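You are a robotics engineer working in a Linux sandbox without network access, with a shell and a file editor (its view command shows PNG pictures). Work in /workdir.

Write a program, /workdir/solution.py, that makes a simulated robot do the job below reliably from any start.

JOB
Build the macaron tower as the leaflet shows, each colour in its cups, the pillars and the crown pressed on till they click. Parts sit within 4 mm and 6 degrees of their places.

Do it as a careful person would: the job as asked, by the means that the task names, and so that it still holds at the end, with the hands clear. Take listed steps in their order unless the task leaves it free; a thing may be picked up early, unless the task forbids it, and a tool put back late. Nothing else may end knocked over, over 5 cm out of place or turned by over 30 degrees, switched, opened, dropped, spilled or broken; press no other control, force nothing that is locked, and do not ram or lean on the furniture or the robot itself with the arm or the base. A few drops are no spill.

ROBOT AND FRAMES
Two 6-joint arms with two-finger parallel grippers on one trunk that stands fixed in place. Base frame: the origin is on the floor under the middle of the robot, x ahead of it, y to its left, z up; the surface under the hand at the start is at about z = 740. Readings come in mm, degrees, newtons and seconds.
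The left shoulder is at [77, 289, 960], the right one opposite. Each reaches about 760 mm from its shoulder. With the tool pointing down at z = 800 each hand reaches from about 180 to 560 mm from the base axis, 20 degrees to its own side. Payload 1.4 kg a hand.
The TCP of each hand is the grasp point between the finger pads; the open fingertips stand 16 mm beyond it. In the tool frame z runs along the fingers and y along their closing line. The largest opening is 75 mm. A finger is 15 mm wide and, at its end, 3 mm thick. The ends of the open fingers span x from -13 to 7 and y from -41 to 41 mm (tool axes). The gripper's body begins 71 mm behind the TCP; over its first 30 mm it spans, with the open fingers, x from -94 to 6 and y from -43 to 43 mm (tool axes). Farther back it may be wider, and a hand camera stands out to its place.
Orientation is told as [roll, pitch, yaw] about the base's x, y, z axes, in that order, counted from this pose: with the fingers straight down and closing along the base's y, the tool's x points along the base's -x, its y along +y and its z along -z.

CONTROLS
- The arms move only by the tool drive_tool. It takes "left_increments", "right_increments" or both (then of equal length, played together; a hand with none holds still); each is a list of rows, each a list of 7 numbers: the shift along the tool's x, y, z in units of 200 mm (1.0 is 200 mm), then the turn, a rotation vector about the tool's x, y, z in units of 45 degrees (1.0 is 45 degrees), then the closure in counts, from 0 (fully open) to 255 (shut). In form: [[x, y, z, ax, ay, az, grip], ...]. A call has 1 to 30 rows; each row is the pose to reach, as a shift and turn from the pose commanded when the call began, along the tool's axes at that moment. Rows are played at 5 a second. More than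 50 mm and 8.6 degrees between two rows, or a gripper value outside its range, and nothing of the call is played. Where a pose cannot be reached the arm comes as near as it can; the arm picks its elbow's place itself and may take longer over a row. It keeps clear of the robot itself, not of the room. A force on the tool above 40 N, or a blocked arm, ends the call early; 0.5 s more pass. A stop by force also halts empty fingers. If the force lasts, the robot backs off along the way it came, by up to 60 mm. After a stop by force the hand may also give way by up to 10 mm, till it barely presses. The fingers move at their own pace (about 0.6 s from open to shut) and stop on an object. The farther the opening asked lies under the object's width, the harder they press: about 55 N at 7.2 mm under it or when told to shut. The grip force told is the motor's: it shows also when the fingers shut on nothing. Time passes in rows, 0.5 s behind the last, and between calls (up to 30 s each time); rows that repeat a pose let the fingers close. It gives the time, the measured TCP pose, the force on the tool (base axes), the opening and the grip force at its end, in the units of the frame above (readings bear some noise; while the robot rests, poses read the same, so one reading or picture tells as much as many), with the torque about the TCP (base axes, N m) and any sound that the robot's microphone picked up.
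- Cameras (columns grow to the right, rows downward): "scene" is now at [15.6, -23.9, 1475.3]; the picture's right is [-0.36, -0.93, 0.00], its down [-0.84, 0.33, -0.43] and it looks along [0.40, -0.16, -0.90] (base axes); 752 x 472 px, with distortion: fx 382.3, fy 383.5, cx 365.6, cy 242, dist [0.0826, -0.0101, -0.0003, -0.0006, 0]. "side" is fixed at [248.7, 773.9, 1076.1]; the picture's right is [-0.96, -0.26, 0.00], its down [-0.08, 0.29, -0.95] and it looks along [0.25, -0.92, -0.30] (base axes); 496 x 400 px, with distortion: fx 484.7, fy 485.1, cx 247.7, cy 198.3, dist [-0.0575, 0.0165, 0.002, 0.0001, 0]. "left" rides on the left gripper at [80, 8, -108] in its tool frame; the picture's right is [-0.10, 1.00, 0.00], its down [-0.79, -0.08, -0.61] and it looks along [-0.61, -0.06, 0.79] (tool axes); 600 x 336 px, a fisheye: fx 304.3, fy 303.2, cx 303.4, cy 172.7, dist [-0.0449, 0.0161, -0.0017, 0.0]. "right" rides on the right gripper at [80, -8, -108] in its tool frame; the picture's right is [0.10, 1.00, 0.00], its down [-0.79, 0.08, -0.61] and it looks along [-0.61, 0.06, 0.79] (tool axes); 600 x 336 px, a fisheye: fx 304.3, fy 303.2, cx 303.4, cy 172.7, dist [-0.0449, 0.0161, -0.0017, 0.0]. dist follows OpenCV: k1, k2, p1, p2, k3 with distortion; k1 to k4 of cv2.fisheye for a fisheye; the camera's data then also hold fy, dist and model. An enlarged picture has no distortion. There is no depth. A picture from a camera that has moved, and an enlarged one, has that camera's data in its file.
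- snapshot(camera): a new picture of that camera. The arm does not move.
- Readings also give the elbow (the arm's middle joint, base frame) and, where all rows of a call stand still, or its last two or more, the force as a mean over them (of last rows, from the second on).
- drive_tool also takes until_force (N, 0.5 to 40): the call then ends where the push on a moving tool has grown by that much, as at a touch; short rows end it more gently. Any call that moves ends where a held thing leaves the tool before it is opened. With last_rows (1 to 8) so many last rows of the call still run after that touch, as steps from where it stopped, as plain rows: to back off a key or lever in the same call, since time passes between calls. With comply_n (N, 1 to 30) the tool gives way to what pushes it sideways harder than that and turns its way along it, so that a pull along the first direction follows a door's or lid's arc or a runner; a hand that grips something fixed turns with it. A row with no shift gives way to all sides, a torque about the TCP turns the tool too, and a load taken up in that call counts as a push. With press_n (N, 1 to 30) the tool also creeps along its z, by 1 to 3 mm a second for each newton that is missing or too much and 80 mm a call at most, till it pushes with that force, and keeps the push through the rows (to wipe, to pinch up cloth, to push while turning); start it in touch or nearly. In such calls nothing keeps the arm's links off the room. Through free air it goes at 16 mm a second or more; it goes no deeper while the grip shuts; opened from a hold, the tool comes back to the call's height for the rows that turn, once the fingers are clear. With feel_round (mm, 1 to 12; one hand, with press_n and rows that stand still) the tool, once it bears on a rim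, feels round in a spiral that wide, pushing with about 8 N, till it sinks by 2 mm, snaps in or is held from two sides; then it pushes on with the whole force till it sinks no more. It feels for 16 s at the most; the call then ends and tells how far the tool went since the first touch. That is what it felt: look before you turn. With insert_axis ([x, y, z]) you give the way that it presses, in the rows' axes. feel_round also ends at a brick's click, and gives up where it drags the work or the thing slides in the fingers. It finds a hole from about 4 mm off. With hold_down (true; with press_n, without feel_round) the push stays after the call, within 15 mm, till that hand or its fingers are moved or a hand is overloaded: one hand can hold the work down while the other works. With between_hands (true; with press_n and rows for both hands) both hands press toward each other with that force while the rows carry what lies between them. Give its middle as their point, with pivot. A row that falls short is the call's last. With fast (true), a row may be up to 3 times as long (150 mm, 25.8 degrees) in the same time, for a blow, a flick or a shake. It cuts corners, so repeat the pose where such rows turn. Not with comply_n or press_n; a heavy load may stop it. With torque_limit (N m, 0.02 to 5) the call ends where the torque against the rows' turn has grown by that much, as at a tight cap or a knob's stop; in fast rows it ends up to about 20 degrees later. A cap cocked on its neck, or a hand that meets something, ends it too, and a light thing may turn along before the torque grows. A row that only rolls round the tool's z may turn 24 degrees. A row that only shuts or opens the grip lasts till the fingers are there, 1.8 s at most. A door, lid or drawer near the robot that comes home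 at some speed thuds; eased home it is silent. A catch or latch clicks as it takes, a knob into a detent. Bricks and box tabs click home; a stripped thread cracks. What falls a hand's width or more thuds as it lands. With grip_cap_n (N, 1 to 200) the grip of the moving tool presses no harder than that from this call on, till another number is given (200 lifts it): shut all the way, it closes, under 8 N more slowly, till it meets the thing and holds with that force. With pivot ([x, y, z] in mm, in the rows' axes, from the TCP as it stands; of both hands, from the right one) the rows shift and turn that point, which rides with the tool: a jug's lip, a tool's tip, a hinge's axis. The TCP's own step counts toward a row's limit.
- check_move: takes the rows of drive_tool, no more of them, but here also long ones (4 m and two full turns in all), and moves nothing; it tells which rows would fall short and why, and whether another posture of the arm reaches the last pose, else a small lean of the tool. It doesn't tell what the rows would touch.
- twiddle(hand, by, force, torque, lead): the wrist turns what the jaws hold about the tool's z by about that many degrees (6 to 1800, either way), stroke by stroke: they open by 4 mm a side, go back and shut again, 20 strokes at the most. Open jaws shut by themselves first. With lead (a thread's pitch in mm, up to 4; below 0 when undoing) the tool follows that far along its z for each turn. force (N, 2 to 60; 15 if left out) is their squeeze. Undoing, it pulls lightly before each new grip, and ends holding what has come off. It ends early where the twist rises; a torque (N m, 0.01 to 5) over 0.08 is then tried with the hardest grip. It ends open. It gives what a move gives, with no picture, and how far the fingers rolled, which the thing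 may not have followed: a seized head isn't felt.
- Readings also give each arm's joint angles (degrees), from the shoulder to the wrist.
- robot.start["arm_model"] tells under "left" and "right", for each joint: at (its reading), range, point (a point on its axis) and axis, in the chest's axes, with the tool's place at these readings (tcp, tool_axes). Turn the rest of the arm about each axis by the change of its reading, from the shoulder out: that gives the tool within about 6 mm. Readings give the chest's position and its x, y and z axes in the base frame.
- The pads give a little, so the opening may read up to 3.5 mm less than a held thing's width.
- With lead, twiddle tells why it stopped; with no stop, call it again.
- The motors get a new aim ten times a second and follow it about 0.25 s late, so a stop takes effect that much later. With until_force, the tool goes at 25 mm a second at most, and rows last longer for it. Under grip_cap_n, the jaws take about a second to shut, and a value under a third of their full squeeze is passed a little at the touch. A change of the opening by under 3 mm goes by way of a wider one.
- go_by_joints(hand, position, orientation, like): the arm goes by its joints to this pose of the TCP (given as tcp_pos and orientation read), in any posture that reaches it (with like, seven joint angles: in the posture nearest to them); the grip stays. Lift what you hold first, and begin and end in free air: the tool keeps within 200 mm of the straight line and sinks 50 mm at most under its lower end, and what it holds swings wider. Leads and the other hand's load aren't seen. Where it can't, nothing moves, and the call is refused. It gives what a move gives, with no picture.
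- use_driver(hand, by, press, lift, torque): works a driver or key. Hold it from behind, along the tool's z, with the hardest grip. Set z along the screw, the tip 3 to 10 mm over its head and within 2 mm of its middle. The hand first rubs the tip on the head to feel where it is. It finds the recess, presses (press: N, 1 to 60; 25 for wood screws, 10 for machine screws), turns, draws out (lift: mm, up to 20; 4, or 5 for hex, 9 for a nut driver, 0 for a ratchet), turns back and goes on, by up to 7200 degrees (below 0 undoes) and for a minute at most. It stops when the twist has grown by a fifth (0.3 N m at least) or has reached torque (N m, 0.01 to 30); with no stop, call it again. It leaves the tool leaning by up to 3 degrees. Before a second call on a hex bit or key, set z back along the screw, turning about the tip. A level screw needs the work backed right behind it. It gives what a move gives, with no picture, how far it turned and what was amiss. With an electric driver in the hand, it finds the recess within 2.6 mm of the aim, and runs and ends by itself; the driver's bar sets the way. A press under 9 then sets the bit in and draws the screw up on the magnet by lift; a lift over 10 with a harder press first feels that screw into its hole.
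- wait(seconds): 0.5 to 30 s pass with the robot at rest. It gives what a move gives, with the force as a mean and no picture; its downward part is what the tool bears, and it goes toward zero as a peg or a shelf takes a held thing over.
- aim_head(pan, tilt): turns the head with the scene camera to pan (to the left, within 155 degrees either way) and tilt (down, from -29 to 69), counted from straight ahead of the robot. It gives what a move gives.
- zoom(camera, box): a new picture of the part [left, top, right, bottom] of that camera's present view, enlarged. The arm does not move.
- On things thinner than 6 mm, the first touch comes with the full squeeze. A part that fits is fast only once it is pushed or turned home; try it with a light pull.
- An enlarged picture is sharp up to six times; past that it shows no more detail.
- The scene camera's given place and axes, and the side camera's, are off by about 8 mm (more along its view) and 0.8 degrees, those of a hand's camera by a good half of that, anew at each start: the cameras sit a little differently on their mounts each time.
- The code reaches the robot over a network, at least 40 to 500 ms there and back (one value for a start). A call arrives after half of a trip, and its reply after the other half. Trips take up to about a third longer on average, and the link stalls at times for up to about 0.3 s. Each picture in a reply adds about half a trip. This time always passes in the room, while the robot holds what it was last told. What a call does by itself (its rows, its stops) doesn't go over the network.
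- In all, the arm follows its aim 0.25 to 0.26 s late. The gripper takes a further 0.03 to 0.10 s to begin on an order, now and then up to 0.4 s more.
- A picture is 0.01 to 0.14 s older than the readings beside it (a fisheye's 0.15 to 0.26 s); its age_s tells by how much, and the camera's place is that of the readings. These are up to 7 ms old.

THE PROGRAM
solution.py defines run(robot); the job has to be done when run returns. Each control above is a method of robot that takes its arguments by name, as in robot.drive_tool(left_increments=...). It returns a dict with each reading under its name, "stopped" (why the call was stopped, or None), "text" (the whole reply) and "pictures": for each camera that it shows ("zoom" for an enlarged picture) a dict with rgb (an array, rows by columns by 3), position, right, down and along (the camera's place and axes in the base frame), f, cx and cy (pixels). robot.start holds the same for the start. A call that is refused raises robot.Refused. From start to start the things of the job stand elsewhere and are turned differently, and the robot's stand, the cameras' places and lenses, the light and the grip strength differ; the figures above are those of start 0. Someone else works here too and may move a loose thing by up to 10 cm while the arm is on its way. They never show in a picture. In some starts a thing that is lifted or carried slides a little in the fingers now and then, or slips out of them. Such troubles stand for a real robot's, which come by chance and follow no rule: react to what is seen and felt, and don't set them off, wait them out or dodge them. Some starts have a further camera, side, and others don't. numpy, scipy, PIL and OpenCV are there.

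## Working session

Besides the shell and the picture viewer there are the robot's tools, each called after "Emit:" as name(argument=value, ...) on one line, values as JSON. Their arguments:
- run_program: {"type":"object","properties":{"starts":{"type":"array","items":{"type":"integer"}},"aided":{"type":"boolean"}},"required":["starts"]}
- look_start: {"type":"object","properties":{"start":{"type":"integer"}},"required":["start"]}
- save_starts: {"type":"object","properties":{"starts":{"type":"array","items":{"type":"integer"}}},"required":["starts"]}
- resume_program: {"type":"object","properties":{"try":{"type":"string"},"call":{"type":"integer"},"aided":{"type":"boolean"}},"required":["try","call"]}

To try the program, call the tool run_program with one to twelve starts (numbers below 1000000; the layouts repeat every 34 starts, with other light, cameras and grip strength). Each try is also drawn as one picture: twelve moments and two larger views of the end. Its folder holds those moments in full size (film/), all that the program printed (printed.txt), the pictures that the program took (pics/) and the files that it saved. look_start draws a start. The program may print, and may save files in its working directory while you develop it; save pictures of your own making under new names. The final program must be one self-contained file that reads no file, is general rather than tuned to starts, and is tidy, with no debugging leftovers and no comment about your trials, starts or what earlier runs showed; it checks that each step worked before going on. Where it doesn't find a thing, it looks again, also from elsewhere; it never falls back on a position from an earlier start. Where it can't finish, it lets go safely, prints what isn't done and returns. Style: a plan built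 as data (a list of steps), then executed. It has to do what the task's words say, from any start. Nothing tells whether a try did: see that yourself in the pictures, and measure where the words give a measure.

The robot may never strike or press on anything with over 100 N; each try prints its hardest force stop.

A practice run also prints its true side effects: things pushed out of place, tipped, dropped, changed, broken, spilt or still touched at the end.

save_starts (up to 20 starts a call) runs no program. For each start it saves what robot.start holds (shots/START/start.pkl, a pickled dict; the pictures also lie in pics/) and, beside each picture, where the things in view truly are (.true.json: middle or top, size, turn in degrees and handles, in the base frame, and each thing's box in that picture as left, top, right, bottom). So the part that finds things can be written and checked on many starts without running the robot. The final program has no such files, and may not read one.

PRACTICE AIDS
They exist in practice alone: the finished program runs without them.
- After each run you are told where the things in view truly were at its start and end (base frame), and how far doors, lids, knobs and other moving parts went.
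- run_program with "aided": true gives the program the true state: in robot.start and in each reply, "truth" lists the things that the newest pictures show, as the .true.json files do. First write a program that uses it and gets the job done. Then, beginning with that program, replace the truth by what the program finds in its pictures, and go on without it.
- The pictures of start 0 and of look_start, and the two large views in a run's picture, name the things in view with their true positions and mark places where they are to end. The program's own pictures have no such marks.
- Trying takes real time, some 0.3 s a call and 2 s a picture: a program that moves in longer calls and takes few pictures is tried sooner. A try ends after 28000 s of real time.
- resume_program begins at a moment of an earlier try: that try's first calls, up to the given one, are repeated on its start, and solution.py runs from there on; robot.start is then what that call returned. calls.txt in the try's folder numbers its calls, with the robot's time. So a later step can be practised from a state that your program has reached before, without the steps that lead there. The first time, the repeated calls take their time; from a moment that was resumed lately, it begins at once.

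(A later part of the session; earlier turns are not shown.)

```bash
cd /workdir; cat src/50_hand.py src/60_survey.py
```

```text
# ---------------------------------------------------------------------------------------------- the hands

FULL_OPENING = 75.0
# An arm's errors: six joint offsets, six sags under its weight, a shift of the whole arm and one of the gripper.
ERRORS_LIKELY = np.r_[np.zeros(6), 0, 0.7, 0.4, 0.5, 1.0, 0, np.zeros(6)]
ERRORS_SPREAD = np.r_[1.5, 1, 1, 2.5, 2.5, 2.5, 0.01, 0.6, 0.5, 0.6, 0.6, 0.01, 12, 12, 10, 2, 1, 2]


def true_joints(hand, q, errors):
    return q + errors[:6] + errors[6:12] * gravity_arms(hand, q)


def true_pose(hand, q, errors):
    return forward(hand, true_joints(hand, q, errors)).shifted(errors[12:15]) @ Pose(errors[15:])


def friction(hand, q):
    """How far each joint trails its command."""
    return np.array([0.2, 0.14, 0.2, 0.28, 0.22, 0.25]) + [0, 0.88, 0.25, 0.16, 0.35, 0] * np.abs(gravity_arms(hand, q))


def rows_between(a, b):
    """How many rows at full pace lie between two poses."""
    cosine = (np.trace(a.R.T @ b.R) - 1) / 2
    return max(np.linalg.norm(b.p - a.p) / 36, np.degrees(np.arccos(np.clip(cosine, -1, 1))) / 6.0)


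class Hand:
    """One arm with its gripper and camera. Poses are true ones; joint angles are those that the motors read."""

    def __init__(self, robot, name, readings, room):
        self.robot, self.name, self.readings, self.room = robot, name, readings, room
        self.errors, self.mount, self.cast = ERRORS_LIKELY, nominal_mount(name), np.zeros(2)
        self.grip, self.load, self.hold, self.other = 0, None, None, None
        self.aim, self.slack = self.joints, np.zeros(6)
        self.snags, self.clicked = [], False

    def reading(self, key):
        return np.array(self.readings[f"{self.name}_{key}"], float)

    @property
    def read_pose(self):
        axes = Rotation.from_euler("xyz", self.reading("orientation"), degrees=True).as_matrix()
        return Pose(self.reading("tcp_pos"), axes @ TOOL_DOWN)

    @property
    def joints(self):
        coarse, fine = self.reading("joint angles")[[0, 1, 3, 4, 5, 6]], inverse(self.name, self.read_pose)
        return coarse if fine is None or np.abs(fine - coarse).max() > 0.2 else fine

    def pose_at(self, q):
        return true_pose(self.name, q, self.errors)

    @property
    def pose(self):
        return self.pose_at(self.joints)

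    @property
    def opening(self):
        return float(self.reading("grip_width"))

    def joints_for(self, pose, spare=3.0):
        """The joint angles for a pose; None where it is out of reach."""
        q = inverse(self.name, pose.shifted(-self.errors[12:15]) @ Pose(-self.errors[15:]))
        if q is None:
            return None
        q = 2 * q - true_joints(self.name, q, self.errors)
        return q if np.all((q > JOINT_RANGE[:, 0] + spare) & (q < JOINT_RANGE[:, 1] - spare)) else None

    def call(self, control, **arguments):
        reply = getattr(self.robot, control)(**arguments)
        self.readings.update({key: value for key, value in reply.items() if key.startswith(("left_", "right_"))})
        for sound in re.findall("snap|click|pop", reply.get("heard") or ""):
            self.clicked = sound != "pop"
        return reply

    # ---- looking

    def look(self, box=None):
        reply = self.call("zoom", camera=self.name, box=box) if box else self.call("snapshot", camera=self.name)
        picture = reply["pictures"]["zoom" if box else self.name]
        return View(picture, self)

    def pose_to_see(self, point, distance, axes, off_axis=22.0):
        """The pose with these axes in which a point shows just beyond the fingertips."""
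        return Pose(point - axes @ (self.mount.p + distance * about_y(-off_axis)[:, 2]), axes)

    # ---- keeping clear

    def tool_spheres(self, opening=None, load=None, hold=None):
        spheres = [gripper_spheres(self.opening if opening is None else opening),
                   np.r_[self.mount.at([0, 0, -13]), 16]]
        if load:
            points = np.vstack([hold.at(points[::4]) for points in map(cloud, load.shape.solids)])
            spheres.append(np.c_[points, np.zeros(len(points))])
        return np.vstack(spheres)

    def gaps(self, tool_spheres, things, other_joints):
        """A function that tells, for given joint angles, how far each of the arm's spheres keeps from the things,
        the furniture, the other arm and its own shoulder."""
        others = np.vstack(arm_spheres(self.other.name, other_joints, self.other.tool_spheres()))
        others = others[others[:, 3] > 3] + [0, 0, 0, 25]
        distances, shift = self.room.obstacles(things), np.r_[self.errors[12:15], 0]
        tool_spheres = tool_spheres + np.r_[self.errors[15:], 0]

        def at(q):
            tool, links, root = arm_spheres(self.name, true_joints(self.name, q, self.errors), tool_spheres)
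            spheres = np.vstack([tool, links]) + shift
            found = np.minimum(distances(spheres), apart(spheres, others))
            as_read = gap_to_stand(forward(self.name, q).at(tool_spheres[:, :3])) - tool_spheres[:, 3] - 3
            found[:len(tool)] = np.min([found[:len(tool)], apart(tool, root), as_read], axis=0)
            return found

        return at

    def clearance(self):
        """A function that tells how far the arm, as it is, keeps from everything at given joint angles."""
        gaps = self.gaps(self.tool_spheres(None, self.load, self.hold),
                         [thing for thing in self.room.things if thing is not self.load], self.other.joints)
        return lambda q: gaps(q).min()

    # ---- moving

    def send(self, rows, **options):
        reply = self.call("drive_tool", **{f"{self.name}_increments": rows}, **options)
        if "out of reach" in reply["text"]:
            reply = {**reply, "stopped": reply["stopped"] or "a row fell short"}
        if reply["stopped"] or "press_n" in options:
            self.aim = self.joints + friction(self.name, self.joints) * self.slack
        return reply

    def row(self, origin, aim):
        step = forward(self.name, origin).inverse() @ forward(self.name, aim)
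        return [*map(float, step.p / 200), *map(float, turn_of(step.R) / 45), self.grip]

    def follow(self, path, pace=1.0, touching=False, **options):
        """Drives along joint angles, easing in and out. Each joint's command leads it by its friction."""
        poses = [forward(self.name, q) for q in path]
        lengths = np.r_[0, np.cumsum([rows_between(a, b) / pace + 1e-6 for a, b in zip(poses, poses[1:])])]
        for count in itertools.count(2):
            steps = np.minimum(np.minimum(0.12 * 2.5 ** np.arange(count)[::-1], 0.5 * (1 + np.arange(count))), 1)
            if steps.sum() >= lengths[-1]:
                break
        marks = np.cumsum(steps) / steps.sum() * lengths[-1]
        stations = np.stack([np.interp(marks, lengths, angles) for angles in np.transpose(path)], -1)
        spans, slack, aims = np.ptp(path, axis=0), self.slack, [(self.aim, self.slack)]
        for previous, q in zip([path[0], *stations], stations):
            slack = np.clip(slack + (spans > 0.08) * (q - previous) / 0.03, -1, 1)
            last, aim = aims[-1][0], np.where(spans > 0.08, q + friction(self.name, q) * slack, self.aim)
            parts = 1 + int(rows_between(forward(self.name, last), forward(self.name, aim)) / 1.2)
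            aims += [(part, slack) for part in np.linspace(last, aim, parts + 1)[1:]]
        aims = aims[1:] + aims[-1:]
        while aims:
            origin, rows = self.aim, []
            while aims and len(rows) < 30 and (not rows or np.linalg.norm(rows[-1][3:6]) < 2):
                self.aim, self.slack = aims.pop(0)
                rows.append(self.row(origin, self.aim))
            reply = self.send(rows, **options)
            if reply["stopped"]:
                return reply
        if not touching and np.linalg.norm(self.reading("contact_force")) < 12:
            q, lag = self.joints, friction(self.name, self.joints)
            self.aim = np.clip(self.aim + 0.4 * (spans > 0.4) * (q + lag * self.slack - self.aim),
                               q - lag - 0.3, q + lag + 0.3)
        return reply

    def glide(self, goal, pace=0.4, **options):
        """Moves in a straight line."""
        start = self.pose
        shares = np.linspace(0, 1, 2 + int(4 * rows_between(start, goal)))[1:]
        path = [self.joints_for(start.nudged(start.change_to(goal) * share), 1.5) for share in shares]
        if path[-1] is None:
            raise Trouble("a pose is out of reach")
        return self.follow([self.joints] + [q for q in path if q is not None], pace, **options)

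    def settle(self, goal, within):
        """Corrects until the tool is in line with the goal."""
        for _ in range(4):
            if np.linalg.norm(self.pose.change_to(goal) * [1, 1, 0.4, 1, 1, 0.4]) < within:
                break
            if self.pose.p[2] > goal.p[2] + 7 and self.reading("contact_force")[2] > 5:
                self.snag(f"something is under the {self.name} hand")
            self.check(self.glide(goal))

    def check(self, reply):
        if reply["stopped"]:
            self.snag(f"the {self.name} hand was stopped: {reply['stopped']}")

    def snag(self, what):
        """Gives up a move, and remembers to avoid this pose."""
        self.snags.append(self.pose)
        raise Trouble(what)

    def retreats(self, q):
        """Joint angles that are higher up or nearer to the shoulder than the given ones."""
        pose = self.pose_at(q)
        inward = -toward(SIDE[self.name] * q[0])
        found = [self.joints_for(pose.shifted(up * UP + back * inward), 6.0)
                 for up, back in ((50, 0), (40, 60), (110, 20), (110, 110), (190, 60), (40, 170), (200, 190))]
        found += [np.array([q[0], *tucked, 90, q[5]]) for tucked in ((5, 88, 79), (-12, 102, 79), (15, 75, 79))]
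        return [q for q in found if q is not None]

    def route(self, end):
        """Joint angles along a short way to the end that keeps clear of everything."""
        clear, start = self.clearance(), self.joints
        nodes = [start, end] + self.retreats(start) + self.retreats(end)
        poses = [forward(self.name, q) for q in nodes]
        lengths = np.array([[rows_between(a, b) for b in poses] for a in poses])
        stops = range(2, len(nodes))
        ways = [(0, *via, 1) for count in range(3) for via in itertools.permutations(stops, count)]
        ways.sort(key=lambda way: sum(lengths[leg] + 0.5 for leg in zip(way, way[1:])))
        ends = [(poses[index].p, clear(nodes[index])) for index in (0, 1)]

        def leg(a, b):
            return np.linspace(nodes[a], nodes[b], 3 + int(2.5 * lengths[a, b]))[1:]

        @functools.lru_cache(maxsize=None)
        def is_free(a, b, margin):
            return all(clear(q) > min(margin, *(room - 3 + 0.12 * np.linalg.norm(forward(self.name, q).p - place)
                                                for place, room in ends)) for q in leg(a, b))

        for margin in (28, 12):
            for way in ways:
                if all(is_free(a, b, margin) for a, b in zip(way, way[1:])):
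                    return np.vstack([start] + [leg(a, b) for a, b in zip(way, way[1:])])
        raise Trouble(f"the {self.name} hand finds no free way")

    def travel(self, goal):
        end = self.joints_for(goal, 1.0)
        if end is None:
            raise Trouble("a pose is out of reach")
        self.check(self.follow(self.route(end)))

    @property
    def rest(self):
        return Pose([250, -SIDE[self.name] * 470, 1000], tool_axes(-SIDE[self.name] * 20, 0))

    def park(self):
        if np.linalg.norm(self.pose.p - self.rest.p) > 30:
            self.travel(self.rest)

    def lower(self, goal, within=2.0):
        """Comes down on a goal from above, lining up on the way."""
        above = goal.shifted(9 * UP)
        for _ in range(3):
            self.check(self.glide(above))
            self.settle(above, 1.8)
            self.check(self.glide(goal, 0.2, touching=True))
            if flat_distance(self.pose.p, goal.p) < within:
                break
        short = self.pose.p[2] - goal.p[2]
        if 2.5 < short < 9:
            self.check(self.glide(goal.shifted(-short * UP), 0.2, touching=True))
        if self.pose.p[2] > goal.p[2] + 6:
            self.snag(f"something is under the {self.name} hand")

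    def rise(self, height):
        self.check(self.glide(self.pose.shifted(height * UP)))

    def set_opening(self, opening, **options):
        """Opens or shuts the fingers. The joints are relaxed first, so that the jolt does not shift the hand."""
        origin, parts = self.aim, 1 + int(rows_between(forward(self.name, self.aim), self.read_pose))
        self.aim, self.slack = self.joints, np.zeros(6)
        rows = [self.row(origin, aim) for aim in [*np.linspace(origin, self.aim, parts + 1)[1:], self.aim]]
        self.grip = int(round(255 * np.clip(1 - opening / FULL_OPENING, 0, 1)))
        return self.send(rows + [self.row(origin, self.aim)], **options)

    def push(self, force):
        """Presses straight down, then takes the push off again."""
        for newtons in (force, 1):
            self.send([[0, 0, 0, 0, 0, 0, self.grip]] * 15, press_n=newtons,
                      insert_axis=[float(v) for v in -self.pose.R[2]])
# ---------------------------------------------------------------------------------------------- getting to know the room

FINGER_BOX = [170, 60, 430, 320]
FIRST_LOOKS = ((250, -230, 1010, 0, 0), (300, -330, 1030, -10, 15), (230, -100, 1020, -20, 5))
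SURVEY = {"right": ((310, -20), (330, -520), (560, -620)), "left": ((600, 90), (330, 100), (340, 290), (600, 290))}
SEARCH = {"right": ((330, -20), (330, -250), (330, -520), (560, -620), (520, -350), (540, -60)),
          "left": ((330, 100), (600, 90), (340, 290), (600, 290))}


def colour_cast(view):
    """How far the camera shifts tints, told by the table's."""
    samples, cast = tints(view.rgb[(view.value > 50) & (view.hand_mask == 0)]) - TINT["table"], view.hand.cast
    for width in (0.17, 0.1, 0.06, 0.06):
        near = samples[np.linalg.norm(samples - cast, axis=1) < width]
        cast = np.median(near, axis=0) if len(near) else cast
    return cast


def sight_base(view):
    for guess in plate_guesses(view, "base"):
        fit = fit_part(view, "base", guess, [30, 30, 30, 9, 9, 9], reach=5.0)
        if fit.share > 0.7 and fit.count > 180:
            return fit
    return None


def sightings_of(room, views):
    """Each thing's place in each view that shows it well."""
    for view, thing in itertools.product(views, room.things):
        if view.shows(thing.pose.p):
            spread = [30, 30, 30, 9, 9, 9] if thing.shape.colour == "white" else [30, 30, 30, 1, 1, 1]
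            fit = sight(room, view, thing, spread, 8.0)
            if fit.share > 0.7 and fit.count > (120 if thing.shape.colour == "white" else 32):
                yield view, thing, fit


def calibrate(room, sightings, views):
    """Fits the arms' errors and the things' places so that all sightings agree and show things standing level."""
    hands = list({view.hand.name: view.hand for view, _, _ in sightings}.values())
    things = list({id(thing): thing for _, thing, _ in sightings}.values())
    size = len(ERRORS_LIKELY)
    data = []
    for view, thing, fit in sightings:
        white = thing.shape.colour == "white"
        floor = [0.7, 0.7, 0.7, 0.2, 0.2, 0.15] if white else [1, 1, 1, 2, 2, 90]
        doubt = np.linalg.inv(fit.information + 1e-4 * np.eye(6)) + np.diag(floor) ** 2
        sight = unit(fit.pose.p - view.camera.p)
        doubt[:3, :3] += np.outer(sight, sight) * (0.004 if white else 0.03) ** 2 * np.sum((fit.pose.p - view.camera.p) ** 2)
        data.append((view, thing, view.tool.inverse() @ fit.pose, np.linalg.inv(np.linalg.cholesky(doubt))))
    for width in (30, 6, 3, 3):
        slopes = {}
        for view in views:
            view.place()
            nudged = (true_pose(view.hand.name, view.joints, view.hand.errors + way) for way in 0.01 * np.eye(size))
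            slopes[id(view)] = np.array([view.tool.change_to(pose) for pose in nudged]).T / 0.01
        spread = np.r_[np.tile(ERRORS_SPREAD, len(hands)), np.tile([100, 100, 100, 100], len(things))]
        spread[size * len(hands) + 2::4] = [1.5 if thing.name in FLAVOURS else 0.3 for thing in things]
        matrix = [np.diag(1 / spread)]
        misses = [np.r_[np.concatenate([ERRORS_LIKELY - hand.errors for hand in hands]),
                        np.ravel([[0, 0, room.ground(t.pose.p) - t.pose.p[2], 0] for t in things])] / spread]
        for view, thing, relative, weight in data:
            pose, slope = view.tool @ relative, slopes[id(view)]
            yaw = pose.yaw - wrap(pose.yaw - thing.pose.yaw, 360 / max(len(thing.shape.cups), 1))
            miss = weight @ pose.change_to(Pose(thing.pose.p, about_z(yaw)))
            row = np.zeros((6, len(spread)))
            first = size * hands.index(view.hand)
            row[:, first:first + size] = slope
            row[:3, first:first + size] += np.cross(np.radians(slope[3:].T), pose.p - view.tool.p).T
            row[[0, 1, 2, 5], size * len(hands) + 4 * things.index(thing) + np.arange(4)] = -1
            trust = (1 + miss @ miss / width ** 2) ** -0.5
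            matrix.append(trust * weight @ row)
            misses.append(trust * miss)
        change = np.linalg.lstsq(np.vstack(matrix), np.concatenate(misses), rcond=None)[0]
        for index, hand in enumerate(hands):
            hand.errors = hand.errors + change[size * index:size * (index + 1)]
        for thing, (x, y, z, yaw) in zip(things, change[size * len(hands):].reshape(-1, 4)):
            thing.pose = thing.pose.nudged([x, y, z, 0, 0, yaw])
    for view in views:
        view.place()


def viewpoints(hand, point, distances, rolls=(0,), pitches=(0, 12, 25), margin=30):
    """Free poses from which the hand sees a point, with their joint angles."""
    bearing, clear = heading(point - SHOULDER[hand.name]), hand.clearance()
    for distance, pitch, roll, swing in itertools.product(distances, pitches, rolls, (0, 25, -25)):
        pose = hand.pose_to_see(point, distance, tool_axes(bearing + swing, pitch, roll))
        q = hand.joints_for(pose, 8.0)
        if (q is not None and q[2] > 35 and pose.p[0] > 190 and hand.room.is_in_sight(pose.at(hand.mount.p), point)
                and clear(q) > margin):
            yield pose, q


def look_at(hand, point, distances=(380, 320, 450, 540), rolls=(0, 45, -45, 90, -90)):
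    """Takes a picture of a point from wherever the hand can get to; None where it cannot."""
    for roll in rolls:
        for pose, _ in viewpoints(hand, point, distances, (roll,)):
            hand.travel(pose)
            return hand.look()
    return None


def prepare(hand, sightings, views):
    """Calibrates a hand's camera and, by sightings of the base, its arm."""
    room = hand.room
    if room.things:
        poses = [pose for pose, _ in viewpoints(hand, room.one("base").pose.p, (400, 460, 540), pitches=(15, 30, 40))]
    else:
        poses = [Pose([x, y, z], tool_axes(bearing, pitch)) for x, y, z, bearing, pitch in FIRST_LOOKS]
    for index, pose in enumerate(poses[:5]):
        hand.travel(pose)
        if index == 0:
            hand.mount, error = fit_mount(hand.look(FINGER_BOX), hand.mount)
            if error > 2:
                raise Trouble(f"the {hand.name} camera does not show the fingers")
        view = hand.look()
        hand.cast = colour_cast(view)
        views.append(view)
        fit = sight_base(view)
        if fit:
            break
    else:
        raise Trouble("the base is not to be seen")
    if not room.things:
        room.things.append(Thing("base", Pose([*fit.pose.p[:2], TABLE], about_z(fit.pose.yaw))))
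        room.leaflet = Pose([fit.pose.p[0] + 90, 0, TABLE])
    base = room.one("base")
    sightings.append((view, base, fit))
    calibrate(room, sightings, views)
    options = list(viewpoints(hand, base.pose.p, (260, 330, 400, 480), (-85, -45, 0, 45, 85), (-12, 5, 22, 38)))
    visited = [view.joints]
    for _ in range(min(len(options), 5)):
        visited.append(max((q for _, q in options), key=lambda q: min(
            np.linalg.norm((q - other) * [1.5, 1, 1, 1, 1.5, 0.4]) for other in visited)))
    for q in sorted(visited[1:], key=lambda q: q[5]):
        hand.check(hand.follow(hand.route(q)))
        views.append(hand.look())
        fit = sight_base(views[-1])
        if fit:
            sightings.append((views[-1], base, fit))
    calibrate(room, sightings, views)


def survey(room, hands):
    """Calibrates both hands and finds everything on the table."""
    sightings, views = [], []
    hands["left"].park()
    for hand in hands["right"], hands["left"]:
        prepare(hand, sightings, views)
        views += filter(None, [look_at(hand, np.array([x, y, TABLE])) for x, y in SURVEY[hand.name]])
        hand.park()
    for _ in range(2):
        find_furniture(room, views)
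        find_missing(room, views)
        calibrate(room, list(sightings_of(room, views)), views)
    find_furniture(room, views)
    room.unexplored_top = TABLE
    return views
```

```bash
cd /workdir; cat src/70_grasp.py src/80_build.py
```

```text
# ---------------------------------------------------------------------------------------------- choosing grasps

@dataclass(frozen=True)
class Grip:
    width: float      # of the part, where the pads hold it
    low: float        # the fingertips' height above its underside
    depth: float      # where its axis crosses the fingers, along the tool's z
    rise: float       # how far above the grasp the hand stops to look
    force: float


GRIPS = {
    "large tier": Grip(30, 11.5, 11, 45, 60), "small tier": Grip(30, 11.5, 11, 45, 60),
    "long pillar": Grip(26, 30, 4, 80, 60), "short pillar": Grip(26, 15, 4, 78, 60),
    "crown": Grip(48, 29, 6, 45, 60),
    **{flavour: Grip(41, 8, 10.5, 45, 25) for flavour in FLAVOURS},
}
PLAY = 14.0       # how much wider than a part the fingers open
BEARINGS = np.arange(0, 360, 15)
FINGERTIP = np.array([(7, 0, 16), (-2.5, 0, 16), (-10.9, 0, 8)])
EASY_LEANS = (0, 10, 20, -10, 30, -20)
ALL_LEANS = EASY_LEANS + (38, -28, 45, 50)


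def grasp_on(name, bearing, lean):
    """The tool's pose, in a part's own axes."""
    grip, axes = GRIPS[name], tool_axes(bearing, lean)
    x, y, _ = grip.depth * axes[:, 2]
    return Pose([-x, -y, grip.low - (FINGERTIP @ axes[2]).min()], axes)


class Site:
    """Tells how awkward it is for a hand to take or leave a part at a pose, among the given things."""

    def __init__(self, hand, name, pose, things):
        self.hand, self.name, self.pose, self.known = hand, name, pose, {}
        spheres = hand.tool_spheres(GRIPS[name].width + PLAY)
        self.gaps = hand.gaps(spheres, [Thing(name, pose), *things], hand.other.joints_for(hand.other.rest))
        self.caution = np.clip(0.7 + np.hypot(spheres[:, 0], spheres[:, 2] - 16) / 60, 1, 3.2)

    def cost(self, grasp):
        tool, worst = self.pose @ grasp, 0.0
        for share in (0, 1, 0.4):
            q = self.hand.joints_for(tool.shifted(share * GRIPS[self.name].rise * UP), 4.0)
            if q is None or q[2] < 20:
                return np.inf
            gaps = self.gaps(q)
            room = min((gaps[:len(self.caution)] / self.caution).min(), gaps[len(self.caution):].min() / 3.5, 7.0)
            if room < 1.5:
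                return np.inf
            spare = np.minimum(q - JOINT_RANGE[:, 0], JOINT_RANGE[:, 1] - q).min()
            strain = max(10 - spare, 0) / 2 + max(45 - q[2], 0) / 5 + abs(q[4] - 90) / 15 + abs(q[5]) / 70
            worst = max(worst, 30 / room - 30 / 7 + strain)
        return worst + 15 * sum(rows_between(tool, snag) < 3.5 and flat_distance(tool.p, snag.p) < 40
                                for snag in self.hand.snags)

    def costs(self, lean):
        """The cost from each bearing."""
        if lean not in self.known:
            self.known[lean] = np.array([self.cost(grasp_on(self.name, bearing, lean)) for bearing in BEARINGS])
        return self.known[lean]


@dataclass
class Way:
    """How a thing is moved: by which hand, with which grasp, and to which pose."""
    cost: float
    hand: Hand
    grasp: Pose
    goal: Pose


def cheapest(ways):
    return min(filter(None, ways), key=lambda way: way.cost, default=None)


def way_between(start, end, leans):
    """The best way for a hand from one site to another. A tier has to arrive with its cups as they are wanted."""
    name, best = start.name, None
    period = 360 // len(SHAPES[name].cups) if SHAPES[name].colour == "white" else 15
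    mismatch = np.where((BEARINGS[:, None] - BEARINGS) % period, np.inf, 0)
    for lean in leans:
        effort = abs(lean) / (6 if name in FLAVOURS else 3) + 2 * (start.hand.name == "left")
        if (best is None or effort < best.cost) and np.isfinite(start.costs(lean)).any():
            costs = effort + start.costs(lean)[:, None] + end.costs(lean) + mismatch
            take, put = np.unravel_index(costs.argmin(), costs.shape)
            if costs[take, put] < (best.cost if best else np.inf):
                goal = end.pose @ Pose([0, 0, 0], about_z(BEARINGS[put] - BEARINGS[take]))
                best = Way(costs[take, put], start.hand, grasp_on(name, BEARINGS[take], lean), goal)
    return best


def free_spots(room, thing):
    """Level places with room for a thing, those that suit the right hand first."""
    spots = np.moveaxis(np.mgrid[215:640:28, -680:380:28, TABLE:TABLE + 1], 0, -1).reshape(-1, 3)
    others = [other for other in room.things if other is not thing]
    margin = np.min([np.hypot(*(spots - other.pose.p).T[:2]) - other.shape.radius - 20 * other.built
                     for other in others], axis=0)
    x, y, _ = room.leaflet.local(spots).T
    margin = np.min([margin, np.abs(room.outside_tray(spots) + 6) + 2, -room.outside_table(spots) - 10,
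                     np.maximum(-x, np.abs(y) - LEAFLET_HALF_WIDTH)], axis=0) - thing.shape.radius
    cost = (0.25 * np.linalg.norm(spots - thing.pose.p, axis=1) + 2 * np.maximum(30 - margin, 0)
            + np.maximum(np.hypot(*(spots - SHOULDER["right"]).T[:2]) - 430, 0) + np.maximum(260 - spots[:, 0], 0))
    order = [index for index in np.argsort(cost) if margin[index] > 14]
    return [Pose([x, y, room.ground(np.array([x, y, z]))]) for x, y, z in spots[order]]


class Planner:
    """Finds ways to move one thing, among the given others."""

    def __init__(self, hands, thing, others):
        self.hands, self.thing, self.others = hands, thing, others
        self.starts = self.sites(thing.pose)

    def sites(self, pose):
        return [Site(hand, self.thing.name, pose, self.others) for hand in self.hands]

    def way(self, starts, ends, leans):
        return cheapest(way_between(start, end, leans) for start, end in zip(starts, ends))

    def direct(self, goal):
        return self.way(self.starts, self.sites(goal), EASY_LEANS)

    def nearer(self, room, goal):
        """A way to a free spot from which the goal is easier."""
        ends, found, halfway = self.sites(goal), [], None
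        for spot in free_spots(room, self.thing):
            if flat_distance(spot.p, self.thing.pose.p) > 60:
                sites = self.sites(Pose(spot.p, about_z(self.thing.pose.yaw)))
                way = self.way(self.starts, sites, ALL_LEANS)
                onward = way and self.way(self.sites(way.goal), ends, EASY_LEANS)
                halfway = halfway or way
                if onward:
                    way.cost += onward.cost
                    found.append(way)
            if len(found) == 5:
                break
        return cheapest(found) or halfway

    def aside(self, room, hand):
        """A free spot at which the hand can leave the thing, as it holds it."""
        for spot in free_spots(room, self.thing):
            site = Site(hand, self.thing.name, spot, self.others)
            turns = [Pose([0, 0, 0], about_z(bearing)) for bearing in BEARINGS]
            costs = [site.cost(turned @ hand.hold.inverse()) for turned in turns]
            if min(costs) < 12:
                return spot @ turns[np.argmin(costs)]
        raise Trouble(f"there is no room to put the {self.thing.name} down")


# ---------------------------------------------------------------------------------------------- building

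PIN_LENGTH = 14.0
PECKS = [np.zeros(3)] + [toward(angle) * radius for radius in (1.8, 3.4) for angle in range(0, 360, 60)]


def place_for(step, room):
    """Where a step's part belongs."""
    action, _, host_name, *cup = step
    host = room.one(host_name)
    if action == "fill":
        offset = toward(cup[0]) * host.shape.cup_circle + UP * host.shape.floor
    else:
        offset = UP * host.shape.seat
    return Pose(host.pose.at(offset), room.one("base").pose.R)


class Builder:
    def __init__(self, robot):
        self.room, readings = Room(), dict(robot.start)
        self.hands = right, left = [Hand(robot, name, readings, self.room) for name in ("right", "left")]
        right.other, left.other = left, right

    # ---- seeing

    def look(self, hand):
        view = hand.look()
        if hand.load:
            hand.load.pose = view.tool @ hand.hold
        review(self.room, view)
        return view

    def views_of(self, hand, thing, first):
        """Pictures of a thing: from the given pose if that may show it, then from other sides."""
        if self.room.is_in_sight(first.at(hand.mount.p), thing.pose.p):
            if np.linalg.norm(hand.pose.p - first.p) > 6:
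                hand.travel(first)
            yield self.look(hand)
        for distances, rolls in (((210, 250, 300), (0, 60, -60, 90, -90)), ((330, 400), (-70, 70, 0))):
            for pose, _ in viewpoints(hand, thing.pose.p, distances, rolls, (0, 15, -12, 30, 42), 15):
                hand.travel(pose)
                yield self.look(hand)
                break

    def locate(self, hand, thing, first):
        """Finds out just where a loose thing is."""
        for view in self.views_of(hand, thing, first):
            if flat_distance(thing.pose.p, self.room.deck.pose.p) < 100:
                sight_tower(self.room, view)
            fit = sight(self.room, view, thing, [5, 5, 2, 1, 1, 4])
            if fit.good:
                thing.pose = upright(fit.pose)
                return
        self.room.things.remove(thing)
        raise Trouble(f"the {thing.name} is not where it was")

    def sight_load(self, view):
        """Corrects how the load lies in the fingers."""
        hand, load = view.hand, view.hand.load
        for spread, reach in (([1.5, 0.5, 1.5, 0.5, 2, 1], 3.0), ([6, 1, 6, 2, 8, 8], 10.0)):
            fit = fit_part(view, load.name, load.pose, spread, self.room.around(load.pose.p, [load]), reach, view.tool.R)
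            if fit.good:
                load.pose, hand.hold = fit.pose, view.tool.inverse() @ fit.pose
                return
        raise Trouble(f"the {load.name} does not show between the fingers")

    def search(self, name):
        """Looks the whole table over for a thing that has gone missing."""
        for hand in self.hands:
            hand.other.park()
            views = []
            for x, y in SEARCH[hand.name]:
                views += filter(None, [look_at(hand, np.array([x, y, TABLE]))])
                find_missing(self.room, views)
                if self.room.loose(name):
                    return
        raise Trouble(f"the {name} is not to be seen")

    # ---- handling

    def take(self, thing, way):
        hand, grip, expected = way.hand, GRIPS[thing.name], thing.pose
        hand.other.park()
        if abs(hand.opening - grip.width - PLAY) > 2:
            hand.set_opening(grip.width + PLAY)
        self.locate(hand, thing, (expected @ way.grasp).shifted(grip.rise * UP))
        if flat_distance(expected.p, thing.pose.p) > 12 or abs(wrap(expected.yaw - thing.pose.yaw)) > 8:
            raise Trouble(f"the {thing.name} has been moved")
        grasp = thing.pose @ way.grasp
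        if flat_distance(hand.pose.p, grasp.p) > 15 or rows_between(hand.pose, grasp.shifted(grip.rise * UP)) > 1:
            hand.travel(grasp.shifted(grip.rise * UP))
        hand.lower(grasp)
        hand.set_opening(0, grip_cap_n=grip.force)
        if not -5 < hand.opening - grip.width < 4:
            hand.snag(f"the fingers did not close on the {thing.name}")
        hold = hand.pose.inverse() @ thing.pose
        hand.load, hand.hold, thing.host = thing, hold.shifted([0, -hold.at(UP * grip.low)[1], 0]), None
        hand.rise(grip.rise)

    def let_go(self, hand):
        thing, grip = hand.load, GRIPS[hand.load.name]
        thing.pose = upright(hand.pose @ hand.hold)
        hand.set_opening(grip.width + PLAY)
        hand.load = None
        hand.rise(grip.rise)

    def put_down(self, hand, goal):
        hand.travel(goal.shifted(40 * UP) @ hand.hold.inverse())
        self.sight_load(self.look(hand))
        hand.lower(goal.shifted(-UP) @ hand.hold.inverse(), 4.0)
        self.let_go(hand)

    def line_up(self, step, way, height):
        """Brings the load above its place. Gives the tool's pose with the load in that place."""
        hand = way.hand
        hand.travel(way.goal.shifted(height * UP) @ hand.hold.inverse())
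        view = self.look(hand)
        self.sight_load(view)
        if not sight_tower(self.room, view) and step[0] != "stack":
            hand.snag("the tower does not show")
        return Pose(place_for(step, self.room).p, way.goal.R) @ hand.hold.inverse()

    def fill(self, step, way):
        way.hand.lower(self.line_up(step, way, 35), 1.2)

    def thread(self, hand, goal, top):
        """Lowers the load over a pin whose tip it meets at a height above its goal, feeling about for the hole.
        Gives the goal at which it went over."""
        for peck in PECKS:
            above = goal.shifted(peck + (top + 4) * UP)
            hand.check(hand.glide(above))
            hand.settle(above, 1.0)
            hand.check(hand.glide(goal.shifted(peck + (top - 10) * UP), 0.1, touching=True))
            if hand.pose.p[2] < goal.p[2] + top - 6:
                return goal.shifted(peck)
        hand.snag(f"the {hand.load.name} does not go over its pin")

    def press(self, step, way):
        hand = way.hand
        hand.clicked = False
        goal = self.thread(hand, self.line_up(step, way, 55), PIN_LENGTH)
        hand.check(hand.glide(goal.shifted(-5 * UP), 0.1, touching=True))
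        if not hand.clicked:
            hand.push(25)
        if not hand.clicked:
            hand.snag(f"the {hand.load.name} did not click")

    def stack(self, step, way):
        hand = way.hand
        goal = self.thread(hand, self.line_up(step, way, 60), PIN_LENGTH + hand.load.shape.seat)
        hand.check(hand.glide(goal.shifted(-UP), 0.1, touching=True))
        if hand.pose.p[2] > goal.p[2] + 5:
            hand.push(12)
        if hand.pose.p[2] > goal.p[2] + 6:
            hand.snag(f"the {hand.load.name} does not slide down its pillar")

    def inspect(self, step, hand, thing):
        """Makes sure that a part sits in its place, and from then on counts it as part of the tower."""
        action, host = step[0], self.room.one(step[2])
        if action != "fill":
            thing.pose, thing.host = place_for(step, self.room), host
        for view in self.views_of(hand, thing, hand.pose):
            if sight_tower(self.room, view):
                place = place_for(step, self.room)
                fit = sight(self.room, view, thing, [3, 3, 0.3 if action == "fill" else 3, 0.5, 0.5, 1], 4.0)
                if fit.good:
                    break
        else:
            self.room.things.remove(thing)
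            raise Trouble(f"the {thing.name} is not to be seen in its place")
        self.verdict(thing, place, fit)
        thing.host = host
        if action == "fill":
            thing.pose = place

    def verdict(self, thing, place, fit):
        pass

    # ---- the steps

    def planner(self, thing):
        return Planner(self.hands, thing, [other for other in self.room.things if other is not thing])

    def attempt(self, step):
        action, name = step[:2]
        while True:
            if not self.room.loose(name):
                self.search(name)
            goal = place_for(step, self.room)
            thing = min(self.room.loose(name), key=lambda thing: flat_distance(thing.pose.p, goal.p))
            planner = self.planner(thing)
            way = planner.direct(goal)
            if way:
                break
            way = planner.nearer(self.room, goal)
            if not way:
                raise Trouble(f"the {name} is out of reach")
            self.take(thing, way)
            self.put_down(way.hand, way.goal)
        self.take(thing, way)
        getattr(self, action)(step, way)
        self.let_go(way.hand)
        self.inspect(step, way.hand, thing)

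    def free_hands(self):
        """Leaves each hand open and empty, above the work."""
        for hand in self.hands:
            load = hand.load
            if load and hand.opening < GRIPS[load.name].width - 8:
                self.room.things.remove(load)
                hand.load = None
            if not hand.load and hand.grip == 255:
                hand.set_opening(max(hand.opening + PLAY, 40))
            if hand.clearance()(hand.joints) < 15:
                hand.glide(hand.pose.shifted(45 * UP))
            if hand.load:
                self.put_down(hand, self.planner(load).aside(self.room, hand))

    def carry_out(self, step):
        for _ in range(5):
            try:
                return self.attempt(step)
            except Trouble:
                self.free_hands()
        self.attempt(step)

    def build(self):
        survey(self.room, {hand.name: hand for hand in self.hands})
        base = self.room.one("base")
        base.pose = Pose(base.pose.p, about_z(-90 + wrap(base.pose.yaw + 90, 60)))
        for step in PLAN:
            self.carry_out(step)
        for hand in self.hands:
            hand.park()


def run(robot):
    Builder(robot).build()
```

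```bash
cd /workdir; cat dev/full.py dev/wrap.py dev/base.py dev/ed.py; cat dev/cfg.py; cat dev/more.py
```

```text
REPLAY, UPTO, STATE, LAST = None, 10**9, None, 99
exec(open('/workdir/dev/cfg.py').read())
def pz(p): return None if p is None else (p.p.copy(), p.R.copy())
def zp(t): return None if t is None else Pose(*t)
def dump_state(b):
    r=b.room; ix=lambda t: None if t is None or t not in r.things else r.things.index(t)
    return dict(things=[(t.name,pz(t.pose),ix(t.host)) for t in r.things], furn=[pz(r.tray),pz(r.leaflet),pz(r.table)], half=r.table_half, top=r.unexplored_top,
        hands={h.name:dict(errors=h.errors,mount=pz(h.mount),cast=h.cast,grip=h.grip,load=ix(h.load),hold=pz(h.hold),aim=h.aim,slack=h.slack,snags=[pz(x) for x in h.snags]) for h in b.hands}, readings={k:v for k,v in b.hands[0].readings.items() if k.startswith(('left_','right_'))})
def load_state(b,s):
    r=b.room; r.things=[Thing(n,zp(p)) for n,p,_ in s['things']]
    for t,(_,_,h) in zip(r.things,s['things']): t.host=None if h is None else r.things[h]
    r.tray,r.leaflet,r.table=map(zp,s['furn']); r.table_half=s['half']; r.unexplored_top=s['top']
    for h in b.hands:
        d=s['hands'][h.name]; h.errors,h.mount,h.cast,h.grip,h.hold,h.aim,h.slack=d['errors'],zp(d['mount']),d['cast'],d['grip'],zp(d['hold']),d['aim'],d['slack']
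        h.snags=[zp(x) for x in d.get('snags',[])]; h.load=None if d['load'] is None else r.things[d['load']]
STATES={}; VIEWS={}; BUILDER=None
def trace(owner,name,before=None,after=None):
    f=owner[name] if isinstance(owner,dict) else getattr(owner,name)
    def g(*a,**k):
        c=before(*a,**k) if before else None
        try: r=f(*a,**k)
        except Trouble as e:
            if not getattr(e,'told',0): note('  !! TROUBLE in',name,':',e); e.told=1
            raise
        if after: after(r,c,*a,**k)
        return r
    owner.__setitem__(name,g) if isinstance(owner,dict) else setattr(owner,name,g)
def leanof(w): return round(float(np.degrees(np.arccos(-w.grasp.R[2,2]))))
def step_begin(b,step):
    STATES[len(REC.log)-1]=dict(dump_state(b),step=PLAN.index(step)); pickle.dump(STATES,open('states.pkl','wb')); note('STEP',PLAN.index(step),step,'t',max(e['r'].get('t') or 0 for e in REC.log[-5:]))
    if PLAN.index(step)>=LAST: raise StopIteration('missing %s'%dict(missing(b.room)))
trace(Builder,'carry_out',step_begin)
trace(Builder,'take',lambda b,t,w: note(' take',t.name,t.pose.p,w.hand.name,'lean',leanof(w),'cost %.1f'%w.cost,'->',w.goal.p),lambda r,c,b,t,w: note('  held w',w.hand.opening,'off',(w.grasp@w.hand.hold).p))
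trace(Builder,'locate',lambda b,h,t,f:t.pose,lambda v,c,b,h,t,f: note('  located',t.name,c.change_to(t.pose)[[0,1,2,5]]))
trace(globals(),'sight_tower',lambda r,v:r.deck.pose,lambda ok,c,r,v: note('  tower',r.deck.name,c.change_to(r.deck.pose)[[0,1,2,5]],'z0 %.1f'%(r.one('base').pose.p[2]-TABLE),'twist %.1f'%wrap(r.deck.pose.yaw-r.one('base').pose.yaw),'' if ok else 'NOT SEEN'))
trace(globals(),'review',lambda r,v:{t:t.pose.p for t in r.things},lambda _,c,r,v:[note('  MOVED',t.name,c[t],t.pose.p) for t in c if flat_distance(c[t],t.pose.p)>6])
trace(Builder,'attempt');trace(Builder,'free_hands');trace(Builder,'search',lambda b,n:note(' SEARCH',n))
trace(Hand,'set_opening',lambda h,*a,**k:h.pose,lambda r,c,h,o,**k: note('  jaw',o,c.change_to(h.pose)[:3]))
trace(Hand,'glide',None,lambda r,c,h,g,*a,**k: note('  touch',g.change_to(h.pose),'F',h.reading('contact_force')) if k.get('touching') else 0)
trace(Builder,'sight_load',lambda b,v: v.hand.hold,lambda r,c,b,v: note('  load',c.change_to(v.hand.hold)))
trace(Hand,'settle',lambda *a:len(REC.log),lambda r,c,h,g,*a,**k: note('  settled',len(REC.log)-c,g.change_to(h.pose)[:3]))
def after_look(v,c,h,*a,**k): VIEWS[len(REC.log)-1]=dump_state(BUILDER); pickle.dump(VIEWS,open('views.pkl','wb'))
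trace(Hand,'look',None,after_look)
def after_call(r,c,h,control,**k):
    extra=[l for l in r.get('text','').split('\n') if l and not l.startswith(('t:','left_','right_','chest','head','left j','right j'))]
    if control=='drive_tool' and (extra or 'press_n' in k): note('  >>',{a:b for a,b in k.items() if 'incre' not in a and a!='insert_axis'},*extra,'at',h.pose.p,'F',h.reading('contact_force'))
trace(Hand,'call',None,after_call)
if hasattr(Builder,'verdict'): trace(Builder,'verdict',lambda b,t,p,f: note('  VERDICT',t.name,p.change_to(f.pose)[[0,1,2,5]],'%.2f %d'%(f.share,f.count)))
exec(open('/workdir/dev/more.py').read())
def main(robot):
    global BUILDER, survey, PLAN_TODO
    b=BUILDER=Builder(robot)
    if STATE:
        s=pickle.load(open(f'/workdir/runs/{STATE[0]}/states.pkl','rb'))[STATE[1]]; load_state(b,s)
        todo=PLAN[s['step']:]
        if len(STATE)>2: todo=todo[:STATE[2]]
        for step in todo: b.carry_out(step)
    else: b.build()
    note('FINISHED')
    return b
run = wrapped(main, REPLAY, UPTO)


# ---- dev wrapper: logs replies, can replay an earlier try
import pickle, time, traceback, json, glob, os
np.set_printoptions(precision=1, suppress=True, linewidth=200)
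class Rec:
    def __init__(s, robot, replay=None, upto=10**9):
        s.robot = robot; s.log = []; s.old = []; s.Refused = getattr(robot, 'Refused', type('R', (Exception,), {})); s.upto = upto
        if replay:
            s.old = pickle.load(open(f'/workdir/runs/{replay}/log.pkl', 'rb')); s.start = s.old[0]['r']
        else: s.start = robot.start
        s.log.append(dict(c='start', r=s.pack(s.start))); s.t0 = time.time(); s.inrobot = 0; s.truth = s.start.get('truth')
    def pack(s, r):
        r = dict(r); r['pictures'] = {k: {**p, 'rgb': p['rgb'] if isinstance(p['rgb'], bytes) else cv2.imencode('.png', p['rgb'])[1].tobytes()} for k, p in (r.get('pictures') or {}).items()}; return r
    def __getattr__(s, c):
        def f(**k):
            n = len(s.log); t = time.time()
            if n < len(s.old) and n <= s.upto:
                assert s.old[n]['c'] == c, (n, c, s.old[n]['c'])
                s.log.append(s.old[n]); r = dict(s.old[n]['r'])
                r['pictures'] = {a: {**p, 'rgb': cv2.imdecode(np.frombuffer(p['rgb'], 'u1'), 1)} for a, p in r['pictures'].items()}
            else:
                if s.robot is None: raise SystemExit('replay over')
                r = getattr(s.robot, c)(**k); s.log.append(dict(c=c, k=k, r=s.pack(r)))
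            s.inrobot += time.time() - t
            if r.get('truth'): s.truth = r['truth']
            return r
        return f
    def save(s):
        pickle.dump(s.log, open('log.pkl', 'wb')); print('calls', len(s.log), 'wall %.0f in robot %.0f' % (time.time() - s.t0, s.inrobot))
REC = None
def note(*a): print(f'[{len(REC.log)-1 if REC else 0}]', *a, file=NOTES, flush=True)
import sys
NOTES = sys.stdout
def setup(robot):
    room, readings = Room(), dict(robot.start)
    hands = {name: Hand(robot, name, readings, room) for name in SIDE}
    hands['left'].other, hands['right'].other = hands['right'], hands['left']
    return room, hands
def wrapped(main, replay=None, upto=10**9):
    def run(robot):
        global REC, NOTES
        REC = Rec(robot, replay, upto); NOTES = open('notes.txt', 'w')
        try: main(REC)
        except Exception as e: traceback.print_exc(file=NOTES); NOTES.flush(); print('EXC',repr(e))
        finally: REC.save()
    return run
import glob,pickle,json,sys
exec("".join(open(f).read() for f in sorted(glob.glob("/workdir/src/*.py"))+["/workdir/dev/wrap.py"]))
def outline_of(view,n,p):
    P=pieces_of(n,p);pts,N,o,vis,sh,r=trace_edges(view,P,[],2.0);return p.local(pts[vis|sh]),N[vis|sh]
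np.set_printoptions(precision=2,suppress=True,linewidth=200)
def load(run): return pickle.load(open(f'/workdir/runs/{run}/log.pkl','rb'))
def truth(s):
    T={}
    for f in glob.glob(f'/workdir/shots/{s%34}/pics/*.true.json'):
        for t in json.load(open(f))['things']: T[(t['name'],tuple(t['centre']))]=t
    return [(n.replace(' display macaron','').replace('tower ',''),Pose([*c[:2],t['foot_top_z'][0]],about_z(t['yaw']))) for (n,c),t in T.items()]
def readpose(l,h): return Pose(l[h+'_tcp_pos'],Rotation.from_euler('xyz',l[h+'_orientation'],degrees=True).as_matrix()@TOOL_DOWN)
def pic(e): return list(e['r']['pictures'].values())[0]
def draw(view,items,im=None):
    im=view.rgb[...,::-1].astype('u1').copy() if im is None else im
    for n,p in items:
        P,N=outline_of(view,n,p)
        for u in view.project(p.at(P)):
            if abs(u).max()<3000: cv2.circle(im,(int(u[0]*8),int(u[1]*8)),7,(0,0,255),-1,cv2.LINE_AA,3)
    return im
def include(name):
    exec(open(f'/workdir/dev/{name}.py').read().split("\nif __name__")[0],globals())

def sub(p,*pairs):
    p='/workdir/src/'+p;s=open(p).read()
    for a,b in pairs:
        assert a in s,(p,a)
        s=s.replace(a,b)
    open(p,'w').write(s)
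def cut(p,a,b,new):
    p='/workdir/src/'+p;s=open(p).read();i=s.index(a);j=s.index(b,i+1) if b else len(s);open(p,'w').write(s[:i]+new+s[j:])
LAST=0
```

```bash
cd /workdir; cat dev/d9.py dev/see.py dev/d2.py; time python3 dev/d9.py 021_start11 021_start17
```

```text
# offline surveys against the truth
exec(open('/workdir/dev/base.py').read());include('off')
import resource
for run in sys.argv[1:]:
    c0=min(pickle.load(open(f'/workdir/runs/{run}/states.pkl','rb')));load0=load
    load=lambda r:load0(r)[:c0+1]
    t=time.time();room,H,views,shots,S=offline(run);load=load0
    x,res,names=versus(room,int(run.split('start')[1]));n=np.linalg.norm(res,axis=1)
    print(run,'%.0fs'%(time.time()-t),'missing',dict(missing(room)),'shift',x,'rms %.1f max %.1f %s'%(np.sqrt((n**2).mean()),n.max(),names[n.argmax()]),'gold',[(t.name[:2],sum(s[1] is t for s in S)) for t in room.things if t.shape.colour=='gold'],'MB',resource.getrusage(0).ru_maxrss//1024,flush=True)
# usage: see.py RUN call [call...]  : pictures of a try with the model drawn in
exec(open('/workdir/dev/off.py').read())
src=open('/workdir/dev/full.py').read();exec(src[src.index('def pz'):src.index('STATES={}')])
class FakeRobot:
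    def __init__(s,start): s.start=start
_L={}
def state_at(run,call):
    if run not in _L: _L[run]=load(run),pickle.load(open(f'/workdir/runs/{run}/views.pkl','rb'))
    L,V=_L[run];s=V[call];b=Builder(FakeRobot(dict(s['readings'])));load_state(b,s)
    e=L[call];h=[h for h in b.hands if h.name==e['k']['camera']][0]
    v=View(unpack(pic(e)),h)
    if h.load: h.load.pose=v.tool@h.hold
    return b,v,e
def annotated(run,call,k=1.5):
    b,v,e=state_at(run,call)
    im=cv2.resize(v.rgb[...,::-1].clip(0,255).astype('u1'),None,fx=k,fy=k,interpolation=cv2.INTER_CUBIC)
    for t in b.room.things:
        if v.camera.local(t.pose.p)[2]>0:
            for u in (v.project(t.pose.at(outline_of(v,t.name,t.pose)[0]))+.5)*k-.5:
                if abs(u).max()<3000: cv2.circle(im,(int(u[0]*8),int(u[1]*8)),6,(0,0,255),-1,cv2.LINE_AA,3)
    r=b.room;sq=np.array([(1,1),(1,-1),(-1,-1),(-1,1),(1,1)])
    for P,half,z in ((r.tray,TRAY_HALF,TRAY_RIM),(r.table,r.table_half,0)):
        if P is not None:
            pts=P.at(np.c_[np.vstack([np.linspace(a,c,40) for a,c in zip(sq,sq[1:])])*half,np.full(160,z)])
            for u in (v.project(pts)+.5)*k-.5:
                if abs(u).max()<3000: cv2.circle(im,(int(u[0]*8),int(u[1]*8)),8,(0,200,0),-1,cv2.LINE_AA,3)
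    cv2.putText(im,f'{run} {call}',(5,18),0,.55,(0,255,255),1);return im
if __name__=='__main__' and len(sys.argv)>2:
    ims=[];run=None
    for a in sys.argv[1:]:
        if '_' in a: run=a
        else: ims.append(annotated(run,int(a),1.25))
    sheet(ims,min(2,len(ims)))
exec(open('/workdir/dev/base.py').read());include('see')
def survey_views(run):
    L=load(run);S=pickle.load(open(f'/workdir/runs/{run}/states.pkl','rb'));c0=min(S);s=S[c0]
    rd=dict(L[0]['r']);b=Builder(FakeRobot(rd));load_state(b,s);rd=b.hands[0].readings;V=[]
    for i,e in enumerate(L[1:c0+1],1):
        rd.update({k:v for k,v in e['r'].items() if k.startswith(('left_','right_'))})
        if e['c']=='snapshot': V.append(View(unpack(pic(e)),[h for h in b.hands if h.name==e['k']['camera']][0]))
    return b,V
if __name__=='__main__':
  ims=[]
  for run in sys.argv[1:]:
    b,V=survey_views(run);ch=table_map(V);im=cv2.cvtColor(((ch+1)*127).astype('u1'),cv2.COLOR_GRAY2BGR)
    P=b.room.tray.at(np.c_[np.array([(1,1),(1,-1),(-1,-1),(-1,1)])*TRAY_HALF,np.zeros(4)])[:,:2]
    cv2.polylines(im,[np.round((P-MAP_CORNER)/CELL)[:,::-1].astype(np.int32)],True,(0,0,255),1);ims.append(im[::-1,::-1].copy())
  sheet(ims,3)
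021_start11 17s missing {} shift [-1.08 -8.48 -1.02] rms 1.8 max 4.8 large tier gold [('cr', 13), ('sh', 15), ('lo', 8)] MB 197
021_start17 17s missing {'small tier': 1} shift [-7.92  1.6   0.16] rms 2.0 max 5.5 large tier gold [('cr', 9), ('sh', 10), ('lo', 12)] MB 240
real	0m34.287s
user	0m35.479s
sys	0m0.228s
```

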